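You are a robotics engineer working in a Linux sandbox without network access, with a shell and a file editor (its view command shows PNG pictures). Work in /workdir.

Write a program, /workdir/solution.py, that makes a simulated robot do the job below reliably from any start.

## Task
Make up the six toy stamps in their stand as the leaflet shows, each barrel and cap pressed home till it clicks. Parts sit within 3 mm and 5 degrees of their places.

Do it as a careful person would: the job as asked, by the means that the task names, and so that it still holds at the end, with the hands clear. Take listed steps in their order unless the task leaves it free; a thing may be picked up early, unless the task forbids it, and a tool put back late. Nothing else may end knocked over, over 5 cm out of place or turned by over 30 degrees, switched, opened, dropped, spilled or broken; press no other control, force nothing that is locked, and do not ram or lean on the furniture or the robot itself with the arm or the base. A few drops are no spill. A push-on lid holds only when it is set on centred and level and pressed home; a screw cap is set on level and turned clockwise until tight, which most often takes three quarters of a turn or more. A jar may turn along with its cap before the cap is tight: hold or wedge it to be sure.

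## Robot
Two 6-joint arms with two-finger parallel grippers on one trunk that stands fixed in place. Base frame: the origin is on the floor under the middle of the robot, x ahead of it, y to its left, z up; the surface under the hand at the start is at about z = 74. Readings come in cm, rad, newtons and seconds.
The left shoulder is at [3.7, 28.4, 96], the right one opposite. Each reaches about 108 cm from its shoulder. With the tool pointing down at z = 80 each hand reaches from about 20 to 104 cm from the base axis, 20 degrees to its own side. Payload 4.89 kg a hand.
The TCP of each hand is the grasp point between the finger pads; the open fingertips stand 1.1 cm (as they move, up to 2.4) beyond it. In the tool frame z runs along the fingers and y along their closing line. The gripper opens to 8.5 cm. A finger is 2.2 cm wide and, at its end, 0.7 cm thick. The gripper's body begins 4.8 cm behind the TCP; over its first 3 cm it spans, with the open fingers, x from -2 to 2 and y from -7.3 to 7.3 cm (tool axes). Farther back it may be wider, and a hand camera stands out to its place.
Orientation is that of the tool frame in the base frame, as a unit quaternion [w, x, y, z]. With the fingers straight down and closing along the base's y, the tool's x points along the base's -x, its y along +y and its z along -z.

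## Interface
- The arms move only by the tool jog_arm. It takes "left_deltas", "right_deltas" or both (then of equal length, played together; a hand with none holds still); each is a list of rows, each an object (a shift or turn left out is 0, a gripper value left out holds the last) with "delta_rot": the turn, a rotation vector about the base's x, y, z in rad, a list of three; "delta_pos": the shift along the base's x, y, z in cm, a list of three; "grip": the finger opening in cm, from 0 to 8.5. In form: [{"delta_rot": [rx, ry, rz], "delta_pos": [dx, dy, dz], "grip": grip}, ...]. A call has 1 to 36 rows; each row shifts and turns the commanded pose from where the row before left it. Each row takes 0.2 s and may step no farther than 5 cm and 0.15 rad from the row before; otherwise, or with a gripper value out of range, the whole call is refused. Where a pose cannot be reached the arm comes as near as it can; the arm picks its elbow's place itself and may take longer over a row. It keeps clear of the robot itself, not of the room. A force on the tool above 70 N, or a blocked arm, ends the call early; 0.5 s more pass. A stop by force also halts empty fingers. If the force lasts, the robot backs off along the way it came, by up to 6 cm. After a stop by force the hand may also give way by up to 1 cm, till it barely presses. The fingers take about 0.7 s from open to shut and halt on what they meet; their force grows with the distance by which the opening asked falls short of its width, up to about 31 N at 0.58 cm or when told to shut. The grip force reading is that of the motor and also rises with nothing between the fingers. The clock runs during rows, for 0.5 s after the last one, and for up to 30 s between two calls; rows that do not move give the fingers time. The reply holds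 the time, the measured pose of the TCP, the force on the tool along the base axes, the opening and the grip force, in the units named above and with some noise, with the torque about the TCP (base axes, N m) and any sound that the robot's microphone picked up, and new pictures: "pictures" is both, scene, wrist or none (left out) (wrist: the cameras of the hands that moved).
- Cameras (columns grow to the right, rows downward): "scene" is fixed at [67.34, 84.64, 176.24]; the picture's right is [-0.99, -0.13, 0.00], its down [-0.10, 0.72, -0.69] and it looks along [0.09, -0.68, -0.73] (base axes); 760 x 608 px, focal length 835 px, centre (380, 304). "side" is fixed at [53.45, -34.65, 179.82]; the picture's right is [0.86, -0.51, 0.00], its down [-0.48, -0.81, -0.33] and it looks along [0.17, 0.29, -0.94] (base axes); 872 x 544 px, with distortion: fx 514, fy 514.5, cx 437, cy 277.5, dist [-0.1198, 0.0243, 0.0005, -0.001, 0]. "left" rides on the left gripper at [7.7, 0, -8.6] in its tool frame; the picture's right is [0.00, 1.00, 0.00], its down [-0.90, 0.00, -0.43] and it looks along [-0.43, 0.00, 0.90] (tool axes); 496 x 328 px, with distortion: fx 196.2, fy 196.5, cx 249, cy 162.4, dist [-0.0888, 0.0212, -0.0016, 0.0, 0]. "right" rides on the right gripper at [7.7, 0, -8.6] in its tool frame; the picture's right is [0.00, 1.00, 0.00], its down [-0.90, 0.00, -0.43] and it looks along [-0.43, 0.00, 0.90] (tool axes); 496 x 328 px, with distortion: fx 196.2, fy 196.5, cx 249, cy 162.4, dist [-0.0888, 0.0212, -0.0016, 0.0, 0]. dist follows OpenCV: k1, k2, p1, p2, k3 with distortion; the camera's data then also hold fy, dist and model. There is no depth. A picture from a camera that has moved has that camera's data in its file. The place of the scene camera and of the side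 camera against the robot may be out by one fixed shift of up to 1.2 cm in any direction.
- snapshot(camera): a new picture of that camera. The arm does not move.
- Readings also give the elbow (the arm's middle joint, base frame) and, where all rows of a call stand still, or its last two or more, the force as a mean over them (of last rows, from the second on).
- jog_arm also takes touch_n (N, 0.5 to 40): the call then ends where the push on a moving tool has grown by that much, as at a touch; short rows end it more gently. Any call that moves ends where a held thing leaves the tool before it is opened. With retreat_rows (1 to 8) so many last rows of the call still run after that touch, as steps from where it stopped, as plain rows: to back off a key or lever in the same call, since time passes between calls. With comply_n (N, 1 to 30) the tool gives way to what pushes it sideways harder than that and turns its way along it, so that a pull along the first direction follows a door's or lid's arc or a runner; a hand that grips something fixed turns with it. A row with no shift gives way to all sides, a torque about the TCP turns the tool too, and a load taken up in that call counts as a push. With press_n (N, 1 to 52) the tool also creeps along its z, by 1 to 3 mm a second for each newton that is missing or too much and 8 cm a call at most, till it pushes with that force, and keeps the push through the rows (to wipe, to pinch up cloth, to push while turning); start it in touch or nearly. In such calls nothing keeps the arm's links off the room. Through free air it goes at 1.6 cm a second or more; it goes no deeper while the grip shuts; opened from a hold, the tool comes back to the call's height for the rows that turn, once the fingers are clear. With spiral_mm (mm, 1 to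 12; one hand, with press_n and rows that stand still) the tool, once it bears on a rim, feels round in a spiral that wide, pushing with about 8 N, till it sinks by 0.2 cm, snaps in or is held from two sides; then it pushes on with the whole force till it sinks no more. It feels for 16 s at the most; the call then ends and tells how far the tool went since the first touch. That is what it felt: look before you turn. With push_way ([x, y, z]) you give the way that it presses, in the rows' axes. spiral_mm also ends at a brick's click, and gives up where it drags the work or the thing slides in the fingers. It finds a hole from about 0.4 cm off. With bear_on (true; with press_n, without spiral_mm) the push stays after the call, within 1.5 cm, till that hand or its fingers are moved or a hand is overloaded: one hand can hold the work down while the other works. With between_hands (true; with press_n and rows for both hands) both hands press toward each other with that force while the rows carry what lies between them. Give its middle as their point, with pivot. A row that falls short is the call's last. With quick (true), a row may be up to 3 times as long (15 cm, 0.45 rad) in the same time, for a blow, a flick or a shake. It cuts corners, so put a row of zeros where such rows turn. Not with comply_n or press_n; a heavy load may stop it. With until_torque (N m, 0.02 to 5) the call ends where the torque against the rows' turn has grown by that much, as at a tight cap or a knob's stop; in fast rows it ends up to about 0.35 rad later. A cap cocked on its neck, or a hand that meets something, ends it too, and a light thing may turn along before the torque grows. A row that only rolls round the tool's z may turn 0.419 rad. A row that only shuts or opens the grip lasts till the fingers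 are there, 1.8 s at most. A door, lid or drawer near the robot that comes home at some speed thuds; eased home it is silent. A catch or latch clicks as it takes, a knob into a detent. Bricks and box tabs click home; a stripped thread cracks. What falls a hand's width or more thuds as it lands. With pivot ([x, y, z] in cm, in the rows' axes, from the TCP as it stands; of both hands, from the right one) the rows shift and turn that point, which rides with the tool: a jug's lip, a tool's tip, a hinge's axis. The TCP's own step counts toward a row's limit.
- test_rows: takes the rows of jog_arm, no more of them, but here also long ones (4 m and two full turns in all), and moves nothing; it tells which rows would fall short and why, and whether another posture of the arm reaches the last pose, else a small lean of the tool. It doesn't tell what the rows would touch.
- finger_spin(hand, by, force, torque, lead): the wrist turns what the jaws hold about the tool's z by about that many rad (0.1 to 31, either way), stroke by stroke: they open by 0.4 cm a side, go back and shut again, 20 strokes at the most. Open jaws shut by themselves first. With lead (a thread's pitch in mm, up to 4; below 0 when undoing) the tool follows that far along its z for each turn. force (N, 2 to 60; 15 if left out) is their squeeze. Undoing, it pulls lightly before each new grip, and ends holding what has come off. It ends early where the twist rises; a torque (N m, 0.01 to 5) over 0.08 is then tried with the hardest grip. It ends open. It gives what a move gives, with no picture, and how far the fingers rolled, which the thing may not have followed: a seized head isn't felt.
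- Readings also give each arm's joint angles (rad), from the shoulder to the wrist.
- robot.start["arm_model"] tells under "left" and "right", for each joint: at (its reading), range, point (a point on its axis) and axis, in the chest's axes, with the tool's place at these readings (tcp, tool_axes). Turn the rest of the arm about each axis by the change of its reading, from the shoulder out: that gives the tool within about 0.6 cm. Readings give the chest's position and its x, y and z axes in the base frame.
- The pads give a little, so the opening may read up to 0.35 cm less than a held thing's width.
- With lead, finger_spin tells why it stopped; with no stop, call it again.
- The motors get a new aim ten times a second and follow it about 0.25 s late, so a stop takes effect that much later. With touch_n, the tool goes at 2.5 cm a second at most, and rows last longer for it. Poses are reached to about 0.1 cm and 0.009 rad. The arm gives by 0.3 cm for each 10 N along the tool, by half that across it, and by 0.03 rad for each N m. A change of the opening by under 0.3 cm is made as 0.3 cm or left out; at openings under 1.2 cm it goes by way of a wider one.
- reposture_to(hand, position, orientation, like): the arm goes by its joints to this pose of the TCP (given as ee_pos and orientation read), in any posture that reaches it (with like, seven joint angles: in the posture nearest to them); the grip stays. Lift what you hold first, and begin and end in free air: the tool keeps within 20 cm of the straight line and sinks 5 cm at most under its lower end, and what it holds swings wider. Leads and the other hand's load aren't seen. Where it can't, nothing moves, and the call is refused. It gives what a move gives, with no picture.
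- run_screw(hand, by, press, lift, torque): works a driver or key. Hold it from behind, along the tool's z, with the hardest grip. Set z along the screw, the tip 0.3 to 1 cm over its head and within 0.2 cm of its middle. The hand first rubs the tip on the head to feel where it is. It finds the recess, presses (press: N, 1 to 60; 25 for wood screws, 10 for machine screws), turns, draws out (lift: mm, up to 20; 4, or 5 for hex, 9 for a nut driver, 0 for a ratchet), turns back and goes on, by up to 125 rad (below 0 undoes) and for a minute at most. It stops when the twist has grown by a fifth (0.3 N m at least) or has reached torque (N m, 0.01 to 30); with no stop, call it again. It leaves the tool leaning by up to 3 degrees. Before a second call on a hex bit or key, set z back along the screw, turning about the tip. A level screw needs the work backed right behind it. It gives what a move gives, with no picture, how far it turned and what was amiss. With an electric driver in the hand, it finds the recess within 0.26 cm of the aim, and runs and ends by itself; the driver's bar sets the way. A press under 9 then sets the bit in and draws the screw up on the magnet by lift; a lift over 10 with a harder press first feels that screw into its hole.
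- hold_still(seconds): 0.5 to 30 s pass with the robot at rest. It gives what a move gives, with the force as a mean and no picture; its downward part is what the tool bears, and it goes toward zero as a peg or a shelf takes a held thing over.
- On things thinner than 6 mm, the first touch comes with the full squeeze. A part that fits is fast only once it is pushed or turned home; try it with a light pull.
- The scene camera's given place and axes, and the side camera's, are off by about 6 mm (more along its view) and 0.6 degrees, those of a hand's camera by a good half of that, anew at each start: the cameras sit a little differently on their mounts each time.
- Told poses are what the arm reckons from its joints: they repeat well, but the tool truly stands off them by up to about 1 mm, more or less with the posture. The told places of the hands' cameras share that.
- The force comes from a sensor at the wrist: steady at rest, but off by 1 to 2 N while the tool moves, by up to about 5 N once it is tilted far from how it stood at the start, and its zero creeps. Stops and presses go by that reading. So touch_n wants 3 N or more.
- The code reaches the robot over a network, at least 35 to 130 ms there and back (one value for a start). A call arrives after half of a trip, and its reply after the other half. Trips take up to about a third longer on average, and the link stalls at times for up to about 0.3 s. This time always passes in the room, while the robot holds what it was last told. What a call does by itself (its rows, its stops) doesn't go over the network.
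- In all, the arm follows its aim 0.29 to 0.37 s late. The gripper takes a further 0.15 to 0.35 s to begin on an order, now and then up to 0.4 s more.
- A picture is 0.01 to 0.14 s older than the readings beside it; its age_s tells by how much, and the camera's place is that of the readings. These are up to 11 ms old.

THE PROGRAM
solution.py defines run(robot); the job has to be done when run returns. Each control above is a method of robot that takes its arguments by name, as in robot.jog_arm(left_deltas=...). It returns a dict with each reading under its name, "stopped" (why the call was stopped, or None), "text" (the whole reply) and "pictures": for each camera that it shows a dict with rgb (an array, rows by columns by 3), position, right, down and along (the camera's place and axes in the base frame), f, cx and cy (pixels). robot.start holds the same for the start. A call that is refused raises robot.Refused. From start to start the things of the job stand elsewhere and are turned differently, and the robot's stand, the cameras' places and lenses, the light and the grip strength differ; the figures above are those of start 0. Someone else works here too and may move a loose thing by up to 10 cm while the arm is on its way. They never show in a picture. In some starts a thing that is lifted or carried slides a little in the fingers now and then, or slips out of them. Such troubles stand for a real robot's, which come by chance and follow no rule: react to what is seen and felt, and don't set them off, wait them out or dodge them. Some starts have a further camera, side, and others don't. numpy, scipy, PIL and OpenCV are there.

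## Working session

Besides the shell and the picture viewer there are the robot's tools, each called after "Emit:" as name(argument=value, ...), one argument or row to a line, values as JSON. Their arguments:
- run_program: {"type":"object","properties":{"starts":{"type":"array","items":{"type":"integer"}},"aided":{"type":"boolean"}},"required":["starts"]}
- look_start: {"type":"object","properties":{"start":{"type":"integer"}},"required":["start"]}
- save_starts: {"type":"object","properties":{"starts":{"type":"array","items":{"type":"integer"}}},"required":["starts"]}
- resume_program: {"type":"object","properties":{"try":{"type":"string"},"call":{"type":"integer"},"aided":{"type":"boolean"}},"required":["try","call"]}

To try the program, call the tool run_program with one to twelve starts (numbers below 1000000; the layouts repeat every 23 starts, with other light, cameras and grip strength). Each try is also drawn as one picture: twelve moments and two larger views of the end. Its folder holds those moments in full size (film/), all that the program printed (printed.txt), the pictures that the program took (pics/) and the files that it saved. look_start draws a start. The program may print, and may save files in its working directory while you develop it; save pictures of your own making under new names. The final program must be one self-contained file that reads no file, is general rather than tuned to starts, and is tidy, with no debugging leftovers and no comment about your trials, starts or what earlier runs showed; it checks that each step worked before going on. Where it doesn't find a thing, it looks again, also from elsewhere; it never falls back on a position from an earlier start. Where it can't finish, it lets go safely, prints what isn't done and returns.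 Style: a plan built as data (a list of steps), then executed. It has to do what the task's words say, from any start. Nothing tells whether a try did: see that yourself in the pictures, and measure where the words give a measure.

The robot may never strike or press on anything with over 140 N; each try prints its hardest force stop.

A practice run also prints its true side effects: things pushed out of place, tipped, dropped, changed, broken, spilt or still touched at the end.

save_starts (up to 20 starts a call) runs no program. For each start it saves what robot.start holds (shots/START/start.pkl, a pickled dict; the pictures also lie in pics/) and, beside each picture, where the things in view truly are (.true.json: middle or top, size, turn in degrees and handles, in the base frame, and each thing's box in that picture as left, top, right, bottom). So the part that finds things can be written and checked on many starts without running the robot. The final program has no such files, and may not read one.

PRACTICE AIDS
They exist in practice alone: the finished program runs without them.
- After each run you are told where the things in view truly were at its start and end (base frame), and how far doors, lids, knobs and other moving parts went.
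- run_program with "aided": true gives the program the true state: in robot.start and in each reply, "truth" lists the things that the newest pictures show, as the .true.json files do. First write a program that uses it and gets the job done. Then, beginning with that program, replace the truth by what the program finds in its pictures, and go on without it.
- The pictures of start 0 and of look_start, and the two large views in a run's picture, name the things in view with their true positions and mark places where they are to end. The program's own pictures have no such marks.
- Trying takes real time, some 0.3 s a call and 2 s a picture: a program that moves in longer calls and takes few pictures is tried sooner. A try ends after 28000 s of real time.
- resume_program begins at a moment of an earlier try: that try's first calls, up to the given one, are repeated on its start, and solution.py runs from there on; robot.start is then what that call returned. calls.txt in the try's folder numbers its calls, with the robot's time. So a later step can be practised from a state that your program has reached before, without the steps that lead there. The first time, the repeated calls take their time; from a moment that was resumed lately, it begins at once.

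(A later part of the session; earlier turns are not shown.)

View /workdir/v/a.png

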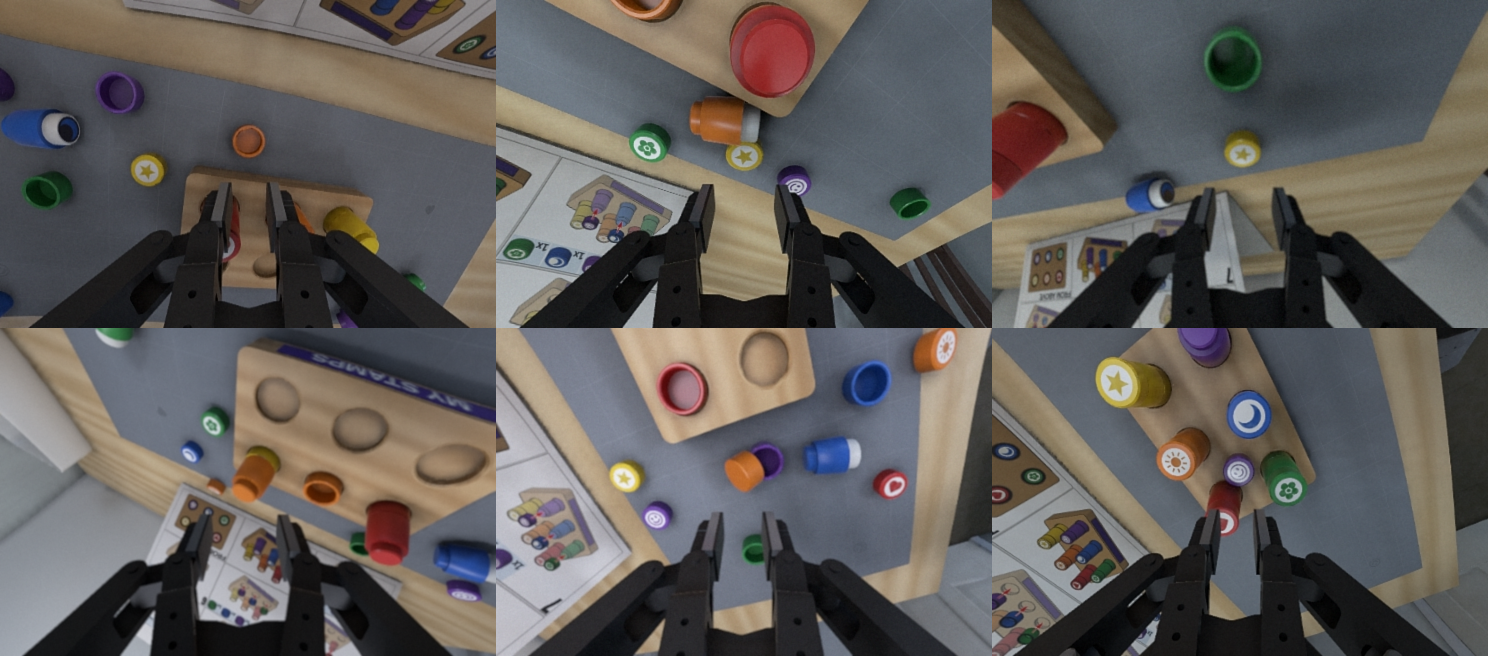

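```bash
cd /workdir; wc -l src/*.py; cat dev/build.sh; cat src/a_base.py src/b_view.py
```

```text
  182 src/a_base.py
  176 src/b_view.py
  172 src/c_shape.py
   78 src/d_label.py
  286 src/e_world.py
  177 src/f_arm.py
  164 src/g_plan.py
  429 src/h_job.py
 1664 total
#!/bin/bash
# build.sh [dev]
cd /workdir
python - "$@" <<'PY'
import glob,sys
s="\n\n\n".join(open(f).read().strip("\n") for f in sorted(glob.glob('src/[a-z]_*.py')))+"\n"
for a in sys.argv[1:]: s+="\n"+open(f'dev/{a}.py').read()
open('solution.py','w').write(s)
compile(s,'solution.py','exec')
PY
wc -l solution.py
"""Make up six toy stamps in their stand, in the order of the leaflet.

Lengths are in cm, angles in degrees unless a name says otherwise, and poses are 4 x 4 matrices.
A part's own frame has its origin in the middle and z along the axis, upward in the finished stamp.
"""
from collections import namedtuple
from contextlib import suppress
from copy import copy
from dataclasses import dataclass
from itertools import product

import cv2
import numpy as np
from scipy.ndimage import binary_fill_holes
from scipy.spatial.transform import Rotation

# ----------------------------------------------------------------------------- the job

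KINDS = ("cup", "barrel", "cap")
BACK_ROW, FRONT_ROW = ("red", "orange", "yellow"), ("green", "blue", "purple")
PARTS = [(kind, colour) for row in (BACK_ROW, FRONT_ROW) for kind in KINDS for colour in row]

TABLE_Z, MAT_Z, STAND_Z = 74.0, 74.6, 77.3
MAT_HALF, STAND_HALF = np.array([15.5, 35.0]), np.array([6.2, 9.5])
HOLE_PITCH, HOLE_DEPTH = 6.15, 0.7
HOLES = {colour: np.array([x * HOLE_PITCH / 2, (1 - i) * HOLE_PITCH, -HOLE_DEPTH])
         for x, row in ((1, BACK_ROW), (-1, FRONT_ROW)) for i, colour in enumerate(row)}
HOME = {"cup": 0.9, "barrel": 2.95, "cap": 5.1}  # height of each part's middle above its hole's floor
HUES = {"red": (-8, 11, 6), "orange": (18, 32, 6), "yellow": (37, 55, 5),  # from, to, and fading out over
        "green": (80, 160, 18), "blue": (205, 240, 12), "purple": (258, 308, 14)}
WOOD_HUE = 32


class Trouble(Exception):
    """A step did not work; the message says what was seen or felt."""


class NoRoom(Trouble):
    """No pose of a hand was found for what is to be done."""


# ----------------------------------------------------------------------------- geometry

X, Y, Z = np.eye(3)
LOCKED = 1e-3  # the spread of a fitted parameter that is not to change


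def norm(v):
    return np.linalg.norm(v, axis=-1)


def unit(v):
    return v / np.maximum(norm(v), 1e-9)[..., None]


def dot(a, b):
    return np.sum(a * b, axis=-1)


def angle(a, b):
    return np.degrees(np.arccos(np.clip(dot(unit(a), unit(b)), -1, 1)))


def ramp(value, low, high):
    return np.clip((value - low) / (high - low), 0, 1)


def frame(x, y, z, origin):
    """Poses from their axes and origins, which may be stacked."""
    top = np.stack(np.broadcast_arrays(x, y, z, origin), axis=-1)
    return np.concatenate([top, np.broadcast_to([0, 0, 0, 1.0], top.shape[:-2] + (1, 4))], axis=-2)


def shift(vector):
    return frame(X, Y, Z, np.asarray(vector, float))


def turn(axis, degrees):
    cos, sin = (f(np.radians(degrees))[..., None] for f in (np.cos, np.sin))
    return frame(*(v * cos + np.cross(axis, v) * sin + axis * dot(axis, v) * (1 - cos) for v in (X, Y, Z)), np.zeros(3))


def nudge(pose, change):
    """The pose shifted by change[:3] and turned about its own origin by the rotation vector change[3:]."""
    moved = pose.copy()
    moved[:3, :3] = cv2.Rodrigues(np.radians(change[3:]))[0] @ pose[:3, :3]
    moved[:3, 3] += change[:3]
    return moved


def inv(pose):
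    return np.linalg.inv(pose)


def place_of(pose):
    return pose[..., :3, 3]


def axis_of(pose):
    return pose[..., :3, 2]


def distance(pose, other):
    return norm(place_of(pose) - place_of(other))


def carry(pose, points):
    return points @ np.swapaxes(pose[..., :3, :3], -1, -2) + pose[..., None, :3, 3]


def heading(vector):
    return np.degrees(np.arctan2(vector[..., 1], vector[..., 0]))


def wrap(degrees, period=360):
    return (degrees + period / 2) % period - period / 2


def rotation_between(start, end):
    """The rotation vector, in radians, that turns one pose into another."""
    return Rotation.from_matrix(end[..., :3, :3] @ np.swapaxes(start[..., :3, :3], -1, -2)).as_rotvec()


def box_distance(points, half):
    """Signed distance from a box about the origin."""
    excess = np.abs(points) - half
    return norm(np.maximum(excess, 0)) + np.minimum(excess.max(-1), 0)


def outside(pose, half, points):
    """Signed distance, seen from above, of points from the rectangle at this pose."""
    return box_distance((points[..., :2] - pose[:2, 3]) @ pose[:2, :2], half)


def circle(count):
    a = (np.arange(count) + 0.5) * 2 * np.pi / count
    return np.stack([np.cos(a), np.sin(a), 0 * a], axis=1)


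def lattice(*axes):
    return np.stack(np.meshgrid(*axes, indexing="ij"), axis=-1)


def box_skin(low, high, spacing):
    """Points that cover the faces of a box."""
    points = lattice(*(np.linspace(a, b, int((b - a) / spacing) + 2) for a, b in zip(low, high))).reshape(-1, 3)
    return points[((points == low) | (points == high)).any(1)]


def disc(radius):
    """A round structuring element, its radius in cells."""
    steps = np.arange(-int(radius), int(radius) + 1)
    return (norm(lattice(steps, steps)) <= radius).astype(np.uint8)


# ----------------------------------------------------------------------------- the hand

MOUNT = frame(Y, unit(np.array([-0.903, 0, -0.43])), unit(np.array([-0.43, 0, 0.903])), np.array([7.7, 0, -8.6]))
PAD_HALF, WIDE_OPEN = 1.1, 8.5
WORKSPACE = shift([80, 0, MAT_Z])  # the middle of what both hands reach


def tip_reach(opening):
    """How far the fingertips stand beyond the TCP; they swing on links as the hand shuts."""
    return np.sqrt(5.75 ** 2 - (opening / 2 - 0.55) ** 2) - 3.3


def finger_boxes(opening):
    """Pads, finger bones, knuckles and linkage as (low corner, high corner) in the tool's frame."""
    gap, tip = opening / 2, tip_reach(opening)
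    side = [((-PAD_HALF, gap, tip - 3.8), (PAD_HALF, gap + 0.75, tip)),
            ((-0.8, gap, tip - 4.4), (0.8, gap + 1.4, tip - 1.9)),
            ((-1.0, gap, tip - 6.6), (1.0, gap + 3.6, tip - 4.1)),
            ((-2.0, 0, -10.5), (2.0, 7.3, -4.8))]
    return side + [((a[0], -b[1], a[2]), (b[0], -a[1], b[2])) for a, b in side]


BODY_BOXES = [((-3.8, -3.8, -21.0), (3.8, 3.8, -10.0)),
              ((3.8, -1.3, -12.3), (9.6, 1.3, -8.2)),
              ((-5.9, -1.9, -12.8), (-3.5, 1.9, -8.5))]


# ----------------------------------------------------------------------------- pictures

TONES = np.array([[1, -1, 0], [0.5, 0.5, -1], [0, 0.3, 0]])  # edges are judged by colour more than by brightness


class View:
    """One picture of a hand's camera, balanced so that the mat is a grey of brightness 1."""

    def __init__(self, picture, tool, opening, mount, mat, last_grey):
        self.tool, self.pose = tool, tool @ mount
        self.lens = np.array([[picture["f"], 0, picture["cx"]],
                              [0, picture.get("fy", picture["f"]), picture["cy"]], [0, 0, 1]])
        self.dist = np.array(picture.get("dist", np.zeros(5)), float)
        self.rgb = cv2.GaussianBlur(picture["rgb"].astype(np.float32), (0, 0), 0.6)
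        self.open = np.pad(np.ones(np.subtract(self.rgb.shape[:2], 6), np.float32), 3)
        self.open = self.behind([carry(tool, box_skin(*box, 1.5)) for box in finger_boxes(opening)]).open
        self.grey = self.mat_grey(mat, last_grey)
        self.rgb /= self.grey
        self.maps = {}

    def behind(self, solids):
        """The same view with the pixels shut that these solids, given as clouds of points, cover."""
        view = copy(self)
        view.open = self.open.copy()
        for points in solids:
            points = carry(inv(self.pose), points)
            points = points[points[:, 2] > 0.4 * norm(points)]
            if len(points) > 2:
                hull = cv2.convexHull(self.pixels(points).round().astype(np.int32))
                cv2.fillConvexPoly(view.open, hull, 0)
                cv2.polylines(view.open, [hull], True, 0, 3)
        return view

    def mat_grey(self, mat, last_grey):
        """The commonest colour among the cooler pixels where the mat lies."""
        rows, columns = self.open.shape
        pixels = np.mgrid[0:columns:4, 0:rows:4].reshape(2, -1).T
        on_mat = outside(mat, MAT_HALF, self.on_level(pixels, MAT_Z)) < 0
        u, v = pixels[self.shows(pixels) & on_mat].T
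        if len(u) < 600 and last_grey is not None:
            return last_grey
        logs = np.log(self.rgb[v, u] + 1)
        coolness = logs[:, 2] - logs[:, 0]
        low, high = np.percentile(coolness, [55, 88])
        centre = np.median(logs[(coolness >= low) & (coolness <= high)], axis=0)
        for _ in range(6):
            off = logs - centre
            weight = np.exp(-(off.mean(1) / 0.3) ** 2 - off.var(1) / 0.05 ** 2) + 1e-9
            centre = weight @ logs / weight.sum()
        return np.exp(centre).astype(np.float32)

    def likeness(self, name):
        """How much each pixel looks like the named paint, or like wood, mat, white and so on."""
        if name not in self.maps:
            hue, sat, value = cv2.split(cv2.cvtColor(self.rgb, cv2.COLOR_RGB2HSV))
            if name == "bright":
                found = value
            elif name == "white":
                found = ramp(self.rgb.min(2), 1.0, 1.35) * ramp(sat, 0.35, 0.2)
            elif name == "mat":
                found = ramp(sat, 0.22, 0.12) * ramp(value, 0.45, 0.6) * ramp(value, 1.7, 1.4)
            elif name == "pale":
                found = ramp(sat, 0.26, 0.18) * ramp(value, 0.5, 0.7)
            elif name == "ground":
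                found = np.maximum(self.likeness("mat"), self.likeness("wood") * ramp(value, 0.7, 0.9))
            elif name == "wood":
                found = ramp(np.abs(hue - WOOD_HUE), 14, 8) * ramp(sat, 0.15, 0.3) * ramp(sat, 0.7, 0.55)
            else:
                low, high, fade = HUES[name]
                off = np.abs(wrap(hue - (low + high) / 2)) - (high - low) / 2
                found = ramp(off, fade, 0) * ramp(sat * value, 0.08, 0.2) * ramp(sat, 0.12, 0.24)
                if name in ("orange", "yellow"):
                    found *= ramp((hue - WOOD_HUE) * np.sign(low - WOOD_HUE) / 8 + (sat - 0.45) / 0.25, 0.6, 1.1)
            self.maps[name] = found.astype(np.float32)
        return self.maps[name]

    def pixels(self, points):
        """Pixels of points given in the camera's frame; those far outside the picture are pushed off it."""
        x, y = np.moveaxis(points[..., :2] / np.maximum(points[..., 2:], 1e-3), -1, 0)
        r = np.minimum(x * x + y * y, 4)
        k1, k2, p1, p2, k3 = self.dist
        gain = 1 + r * (k1 + r * (k2 + r * k3))
        cross = np.clip(x * y, -4, 4)
        u = x * gain + 2 * p1 * cross + p2 * (r + 2 * np.minimum(x * x, 4))
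        v = y * gain + 2 * p2 * cross + p1 * (r + 2 * np.minimum(y * y, 4))
        return np.clip(np.stack([u, v], axis=-1), -9, 9) * self.lens.diagonal()[:2] + self.lens[:2, 2]

    def project(self, points):
        return self.pixels((points - place_of(self.pose)) @ self.pose[:3, :3])

    def range_to(self, point):
        return norm(point - place_of(self.pose))

    def rays(self, pixels):
        """Directions, in the camera's frame, through the pixels."""
        if not len(pixels):
            return np.zeros((0, 3))
        flat = cv2.undistortPointsIter(np.reshape(pixels, (-1, 1, 2)).astype(float), self.lens, self.dist,
                                       None, None, (cv2.TERM_CRITERIA_COUNT, 15, 0))[:, 0]
        return unit(np.c_[flat, np.ones(len(flat))])

    def on_level(self, pixels, z):
        rays = self.rays(pixels) @ self.pose[:3, :3].T
        return place_of(self.pose) + rays * (z - self.pose[2, 3]) / np.minimum(rays[:, 2:], -1e-3)

    @staticmethod
    def read(image, pixels):
        """Values of the image at a list or a grid of pixels, and zero outside it."""
        grid = np.asarray(pixels, np.float32).reshape(len(pixels), -1, 2)
        values = cv2.remap(image, grid[..., 0], grid[..., 1], cv2.INTER_LINEAR)
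        return values.reshape(np.shape(pixels)[:-1] + image.shape[2:])

    def shows(self, pixels):
        """Which pixels lie in the picture and are not covered."""
        return self.read(self.open, pixels) > 0.5


def find_edges(view, pixels, normals, gates, reach):
    """Search each normal for the edge where the gate's likeness falls; gives offsets and weights."""
    steps = np.arange(-reach - 2, reach + 2.1, 0.5)
    line = pixels[:, None] + normals[:, None] * steps[:, None]
    tones = view.read(view.rgb, line) @ TONES.T
    likeness = np.zeros(line.shape[:2])
    for name in set(gates):
        likeness[gates == name] = view.read(view.likeness(name), line[gates == name])
    slope = norm(tones[:, 5:-3] - tones[:, 3:-5])
    fall = np.clip(likeness[:, :-8] - likeness[:, 8:], 0, 1)
    offsets = steps[4:-4]
    peak = (slope[:, 1:-1] >= slope[:, :-2]) & (slope[:, 1:-1] >= slope[:, 2:])
    merit = (slope * fall * np.exp(-0.5 * (offsets / reach) ** 2))[:, 1:-1] * peak
    rows, best = np.arange(len(pixels)), merit.argmax(1) + 1
    before, top, after = (slope[rows, best + i] for i in (-1, 0, 1))
    between = np.clip((after - before) / np.maximum(4 * top - 2 * before - 2 * after, 1e-6), -1, 1)
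    weights = ramp(fall[rows, best], 0.15, 0.6) * ramp(top, 0.02, 0.12) * (merit.max(1) > 0)
    return offsets[best] + 0.5 * between, weights


def align(views, edges_of, placing, spread, reaches):
    """Fit parameters so that a model's edges lie on the pictures' edges.

    placing(x, view) gives the model's pose in that camera's frame, edges_of(view, that pose) its edge points,
    their normals in the picture and their gates. Each parameter is drawn to zero as its spread says.
    Gives the parameters and the share of the edge points that found their edge.
    """
    x, share = np.zeros(len(spread)), 0.0
    for reach in reaches:
        slopes, errors, weights = [], [], []
        for view in views:
            pose = placing(x, view)
            points, normals, gates = edges_of(view, pose)
            if len(points):
                pixels = view.pixels(carry(pose, points))
                offsets, found = find_edges(view, pixels, normals, gates, reach)
                nudged = np.stack([placing(x + d, view) for d in 0.01 * np.eye(len(x))])
                slopes.append(dot(view.pixels(carry(nudged, points)) - pixels, normals).T / 0.01)
                errors.append(offsets)
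                weights.append(found)
        if not errors:
            return x, 0.0
        slopes, errors, weights = np.concatenate(slopes), np.concatenate(errors), np.concatenate(weights)
        step, prior = np.zeros(len(x)), np.diag(1 / np.square(spread))
        for scale in np.array([1, 0.5, 0.25, 0.2]) * reach:
            trust = weights / (1 + ((errors - slopes @ step) / scale) ** 2) ** 2
            step = np.linalg.solve(slopes.T * trust @ slopes + prior, slopes.T * trust @ errors - prior @ x)
        x = x + step
        share = np.mean((np.abs(errors - slopes @ step) < 0.9) & (weights > 0.2))
    return x, share


def edge_normals(view, pose, points, tangents):
    """Pixels of model points and the picture's normals to their tangents."""
    pixels = view.pixels(carry(pose, points))
    along = unit(view.pixels(carry(pose, points + 0.01 * tangents)) - pixels)
    return pixels, along[:, ::-1] * [1, -1]
```

```bash
cd /workdir; cat src/c_shape.py src/d_label.py
```

```text
# ----------------------------------------------------------------------------- the shapes of the parts

# What a ray may meet; where two of these border, the edge belongs to the later one.
NOTHING, INK, FLOOR, LABEL, WHITE, SHADED, PAINT, BASE, SUNK = range(9)


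class Shape:
    """A solid of revolution about z. Its profile lists (radius, z, surface up to the next point)."""

    def __init__(self, *profile):
        self.r, self.z, self.surface = np.array(profile, float).T
        self.radius, self.half = self.r.max(), self.z.max()
        steps = np.arange(0, len(profile) - 1, 0.125)
        radii, heights = (np.interp(steps, np.arange(len(profile)), v) for v in (self.r, self.z))
        self.skin = (circle(44)[:, None] * radii[:, None] + Z * heights[:, None]).reshape(-1, 3)
        self.hull = (circle(16)[:, None] * self.r[:, None] + Z * self.z[:, None]).reshape(-1, 3)

    def cast(self, eye, rays):
        """The surface that each ray from the eye meets first."""
        r0, z0, dr, dz = self.r[:-1], self.z[:-1], np.diff(self.r), np.diff(self.z)
        flat = dz == 0
        slope = dr / np.where(flat, 1, dz)
        across, rise = rays[:, :2], rays[:, 2:]
        at_eye = r0 + slope * (eye[2] - z0)
        a = dot(across, across)[:, None] - (slope * rise) ** 2
        b = (across @ eye[:2])[:, None] - at_eye * slope * rise
        c = eye[:2] @ eye[:2] - at_eye ** 2
        with np.errstate(invalid="ignore", divide="ignore"):
            t = np.where(flat, (z0 - eye[2]) / rise, (-b - np.sign(dz) * np.sqrt(b * b - a * c)) / a)
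            radius = np.hypot(eye[0] + t * across[:, :1], eye[1] + t * across[:, 1:])
            part = np.where(flat, (radius - r0) / dr, (eye[2] + t * rise - z0) / dz)
        t = np.where((part >= 0) & (part <= 1) & (t > 0), t, np.inf)
        return np.where(np.isfinite(t.min(1)), self.surface[t.argmin(1)], NOTHING).astype(int)

    def seen_along(self, pose, rays):
        """The surface seen along each ray, with pose and rays in the camera's frame."""
        return self.cast(place_of(inv(pose)), rays @ pose[:3, :3])

    def edges(self, view, pose, colour):
        """Points where the paint is seen to end, their normals and their gates."""
        eye, ring = place_of(inv(pose)), circle(56)
        points = [ring * r + Z * z for r, z in zip(self.r, self.z) if r > 0]
        tangents = [np.cross(Z, ring)] * len(points)
        for r0, z0, dr, dz in zip(self.r, self.z, np.diff(self.r), np.diff(self.z)):
            cosine = (r0 + dr / dz * (eye[2] - z0)) / norm(eye[:2]) if dz > 0.3 else 1
            for side in (-1, 1) if abs(cosine) < 1 else ():
                out = turn(Z, heading(eye) + side * np.degrees(np.arccos(cosine)))[:3, 0]
                part = np.arange(0.1, dz - 0.05, 0.15)[:, None] / dz
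                points.append(out * (r0 + part * dr) + Z * (z0 + part * dz))
                tangents.append(np.tile(out * dr + Z * dz, (len(part), 1)))
        points = np.concatenate(points)
        pixels, normals = edge_normals(view, pose, points, np.concatenate(tangents))
        behind, ahead = (self.seen_along(pose, view.rays(pixels + side * normals)) for side in (-0.15, 0.15))
        inner, outer = np.maximum(ahead, behind), np.minimum(ahead, behind)
        gates = np.where(outer == SHADED, "bright", colour)
        keep = (inner == PAINT) & (outer != PAINT) & view.shows(pixels)
        return points[keep], np.where((ahead > behind)[:, None], -normals, normals)[keep], gates[keep]


SHAPES = {
    "cup": Shape((0, -0.9, BASE), (1.35, -0.9, PAINT), (1.6, -0.9, PAINT), (1.65, -0.82, PAINT), (1.65, 0.82, PAINT),
                 (1.6, 0.88, PAINT), (1.33, 0.88, SHADED), (1.33, -0.65, FLOOR), (0, -0.65, FLOOR)),
    "barrel": Shape((0, -2.25, INK), (1.08, -2.25, WHITE), (1.16, -2.25, WHITE), (1.3, -2.1, WHITE),
                    (1.3, -1.13, PAINT), (1.65, -1.13, PAINT), (1.5, 1.43, PAINT), (1.14, 1.43, PAINT),
                    (1.14, 2.15, PAINT), (1.04, 2.25, PAINT), (0, 2.25, PAINT)),
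    "cap": Shape((0, 0.3, FLOOR), (1.2, 0.3, SHADED), (1.2, -0.69, PAINT), (1.5, -0.69, PAINT), (1.5, 0.63, PAINT),
                 (1.44, 0.69, PAINT), (1.08, 0.69, LABEL), (0, 0.69, LABEL)),
}

# A stamp as it stands in its hole once the named part is on, from the hole's floor.
IN_HOLE = ((0, 0, SUNK), (1.65, 0, SUNK), (1.65, 0.8, PAINT))
STACKS = {
    "cup": Shape(*IN_HOLE, (1.65, 1.72, PAINT), (1.6, 1.78, PAINT), (1.33, 1.78, SHADED), (1.33, 0.25, FLOOR),
                 (0, 0.25, FLOOR)),
    "barrel": Shape(*IN_HOLE, (1.65, 1.8, PAINT), (1.5, 4.38, PAINT), (1.14, 4.38, PAINT), (1.14, 5.1, PAINT),
                    (1.04, 5.2, PAINT), (0, 5.2, PAINT)),
    "cap": Shape(*IN_HOLE, (1.65, 1.8, PAINT), (1.5, 4.4, PAINT), (1.5, 5.73, PAINT), (1.44, 5.79, PAINT),
                 (1.08, 5.79, LABEL), (0, 5.79, LABEL)),
}


def fit_shape(views, shape, colour, pose, spread, reaches=(5, 3, 2, 2), axes=np.eye(4)):
    """Refine a pose; spread says how far it may shift along and turn about the given axes."""
    local = inv(axes) @ pose
    x, share = align(views, lambda view, at: shape.edges(view, at, colour),
                     lambda x, view: inv(view.pose) @ axes @ nudge(local, x), spread, reaches)
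    return axes @ nudge(local, x), share


# How much too far a held part seems by its shaded outline, and up to what error its range may be misjudged.
RANGING = {"cup": (0.12, 0.35), "barrel": (0.14, 0.5), "cap": (0.25, 0.35)}


def fit_load(view, kind, colour, expected):
    """Where a held part is, which may have slid along the pads; unless it has, its range is half taken on trust."""
    starts = [shift(view.tool[:3, :3] @ [x, 0, z]) @ expected for x, z in ((0, 0), (0, 0.8), (-0.5, 0.2), (0.5, 0.2))]
    fits = [fit_shape([view], SHAPES[kind], colour, start, [1, 0.1, 1, LOCKED, 0.3, LOCKED], axes=view.tool)
            for start in starts]
    pose, share = max(fits, key=lambda fit: fit[1] - 0.3 * min(distance(fit[0], expected), 0.5))
    away, off = unit(place_of(pose) - place_of(view.pose)), place_of(pose) - place_of(expected)
    bias, doubt = RANGING[kind]
    farther = dot(off, away) - bias
    slid = np.hypot(farther / doubt, norm(np.cross(off, away)) / 0.35) > 1
    return shift(-(bias + (0 if slid else farther / 2)) * away) @ pose, share


def outline(half, gate, outward=1):
    """The edge model of a slab's top, without the sides on which its flanks show."""
    def edges(view, pose):
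        eye, points, outs = place_of(inv(pose)), [], []
        for out, depth, length in ((X, *half), (-X, *half), (Y, *half[::-1]), (-Y, *half[::-1])):
            if eye @ out < depth - 0.3 or outward < 0:
                along = np.linspace(1.3 - length, length - 1.3, 50)[:, None]
                points.append(out * depth + np.cross(Z, out) * along)
                outs.append(np.tile(out, (len(along), 1)))
        points, outs = np.concatenate(points), np.concatenate(outs)
        pixels, normals = edge_normals(view, pose, points, np.cross(Z, outs))
        normals *= outward * np.sign(dot(normals, view.pixels(carry(pose, points + 0.01 * outs)) - pixels))[:, None]
        keep = view.shows(pixels)
        return points[keep], normals[keep], np.full(keep.sum(), gate)
    return edges


STAND_EDGES, MAT_EDGES = outline(STAND_HALF, "wood"), outline(MAT_HALF, "wood", -1)


class Patch:
    """The pixels round a spot of paint, up to half way to its neighbours, against which a solid's look is scored."""

    def __init__(self, view, colour, point, neighbours=()):
        steps = np.linspace(-3.6, 3.6, 37)
        right = unit(np.cross(view.pose[:3, 1], point - place_of(view.pose)))
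        down = unit(np.cross(point - place_of(view.pose), right))
        pixels = view.project(point + lattice(steps, steps) @ np.stack([down, right]))
        paint, shown = view.read(view.likeness(colour), pixels), view.shows(pixels)
        self.view, self.colour, self.whole = view, colour, shown[7:30, 7:30].mean()
        for other in neighbours:
            shown &= norm(pixels - view.project(point)) < norm(pixels - view.project(other))
        _, blobs = cv2.connectedComponents(cv2.dilate((paint * shown > 0.3).astype(np.uint8), disc(1)))
        own = paint * np.isin(blobs, np.setdiff1d(blobs[12:25, 12:25], 0))
        filled = cv2.morphologyEx(np.pad(own, 7), cv2.MORPH_CLOSE, disc(6.2))[7:-7, 7:-7]
        self.rays, self.paint, self.filled = view.rays(pixels[shown]), paint[shown], filled[shown]
        self.white = (view.read(view.likeness("white"), pixels) * (1 - paint))[shown]
        self.shade = np.log(view.read(view.likeness("bright"), pixels)[shown] + 0.01)

    def surfaces(self, shape, pose):
        return shape.seen_along(inv(self.view.pose) @ pose, self.rays)

    def match(self, shape, pose):
        """How well the solid explains the patch, and the level shift that would bring it onto the paint."""
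        seen = self.surfaces(shape, pose)
        body, label, die = np.isin(seen, (PAINT, BASE, SHADED, FLOOR, LABEL)), seen == LABEL, seen == WHITE
        filled = np.where(die, self.paint, np.maximum(self.filled, self.white * label)) * ~np.isin(seen, (INK, SUNK))
        if (body & ~label).sum() < 10 or filled.sum() < 1:
            return 0.0, np.zeros(3)
        score = filled[body].sum() / (body.sum() + filled[~body].sum()) - self.white[body & ~label].mean()
        if label.sum() > 15:
            score -= 0.2 * ramp(self.paint[label].mean(), 0.8, 0.95) + 0.2 * ramp(self.white[label].mean(), 0.1, 0)
        if die.sum() > 15:
            score -= 0.1 * ramp(self.white[die].mean(), 0.25, 0)
        aims = np.stack([body @ self.rays, filled @ self.rays]) @ self.view.pose[:3, :3].T
        spots = aims * (pose[2, 3] - self.view.pose[2, 3]) / np.minimum(aims[:, 2:], -1e-3)
        return score, spots[1] - spots[0]

    def fit(self, shape, pose, spread, reaches=(4, 2, 2)):
        """The solid's refined pose, after its score; a flat face must look even, and a hollow must not."""
        pose, share = fit_shape([self.view], shape, self.colour, pose, spread, reaches)
        score, seen = 0.7 * self.match(shape, pose)[0] + 0.3 * share, self.surfaces(shape, pose)
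        for face, low, high in ((seen == BASE, 0.06, 0.11), (np.isin(seen, (SHADED, FLOOR)), 0.04, 0.025)):
            if face.sum() > 60:
                score -= 0.3 * ramp(self.shade[face].std(), low, high)
        return score, pose
# ----------------------------------------------------------------------------- the pictures on the caps

# Each picture says where it has ink. Points are complex, the real axis is up and the imaginary one is left.
LABEL_RADIUS, LABEL_Z = 1.08, 0.69


def folded(p, count):
    """The point turned and mirrored into the half sector beside the real axis."""
    return np.abs(p) * np.exp(1j * np.radians(np.abs(wrap(np.angle(p, deg=True), 360 / count))))


def heart(p):
    p = folded(p, 1)
    return (np.abs(p - (0.28 + 0.36j)) < 0.39) | (p.real < 0.28) & (p.imag < np.minimum(0.72 + p.real, 0.68))


def sun(p):
    p = folded(p, 10)
    return (np.abs(p) < 0.35) | (np.abs(p.real - 0.68) < 0.16) & (p.imag < 0.06)


def star(p):
    p = folded(p, 5)
    return p.imag < 0.37 * (0.81 - p.real)


def flower(p):
    return (np.abs(folded(p, 5) - 0.47) < 0.3) & (np.abs(p) > 0.27) | (np.abs(p) < 0.15)


def moon(p):
    return (np.abs(p) < 0.745) & (np.abs(p - (0.174 - 0.364j)) > 0.67)


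def smiley(p):
    ring, eyes = np.abs(np.abs(p) - 0.75) < 0.05, np.abs(folded(p, 1) - (0.22 + 0.25j)) < 0.11
    return ring | eyes | (np.abs(np.abs(p) - 0.41) < 0.06) & (p.real < -0.12)


PICTURES = {"red": (heart, 1), "orange": (sun, 10), "yellow": (star, 5),
            "green": (flower, 5), "blue": (moon, 1), "purple": (smiley, 1)}


def symmetry(kind, colour):
    """In how many turns about its axis a part looks the same; a plain round part counts as 30."""
    return PICTURES[colour][1] if kind == "cap" else 30


def read_label(view, colour, pose):
    """The cap's pose turned so that its x points to the top of its picture."""
    steps = np.linspace(-1.6, 1.6, 161)
    flat = lattice(steps, steps) @ [1, 1j]
    polar = np.arange(0.1, 1.25, 0.05)[:, None] * np.exp(1j * np.radians(np.arange(360)))

    def detail(image):
        """The image's fine detail, as strong under glare or in shade as elsewhere."""
        fine = image - cv2.GaussianBlur(image, (0, 0), 4)
        power = cv2.GaussianBlur(fine ** 2, (0, 0), 15)
        return fine / np.sqrt(power + 0.1 * power[40:120, 40:120].mean() + 1e-12)

    def rings(image, centres):
        """Spectra of the image on rings round each centre, at unit power."""
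        index = (polar + centres.reshape(-1, 1, 1) - flat[0, 0]) / (steps[1] - steps[0])
        values = View.read(image, np.stack([index.imag, index.real], axis=-1)) * np.sqrt(np.abs(polar))
        return np.fft.rfft(values / np.sqrt((values ** 2).sum((1, 2), keepdims=True) + 1e-9))
    drawn = (PICTURES[colour][0](flat) | (np.abs(flat) > LABEL_RADIUS)).astype(np.float32)
    rgb = view.read(view.rgb, view.project(carry(pose, lattice(steps, steps, [LABEL_Z])[:, :, 0])))
    ink = detail(0.5 * rgb.max(2) - rgb.min(2))
    wanted = rings(detail(cv2.GaussianBlur(drawn, (0, 0), 4.5)), np.zeros(1))
    centre = 0
    for step in (0.04, 0.01):
        centres = centre + step * (lattice(np.arange(-3, 4), np.arange(-3, 4)) @ [1, 1j]).ravel()
        scores = 4 * np.fft.irfft((rings(ink, centres) * wanted.conj()).sum(1), 4 * 360)
        best, quarters = np.unravel_index(scores.argmax(), scores.shape)
        centre = centres[best]
    if scores.max() < 0.62:
        raise Trouble(f"the picture on the {colour} cap could not be read")
    return pose @ turn(Z, quarters / 4)
```

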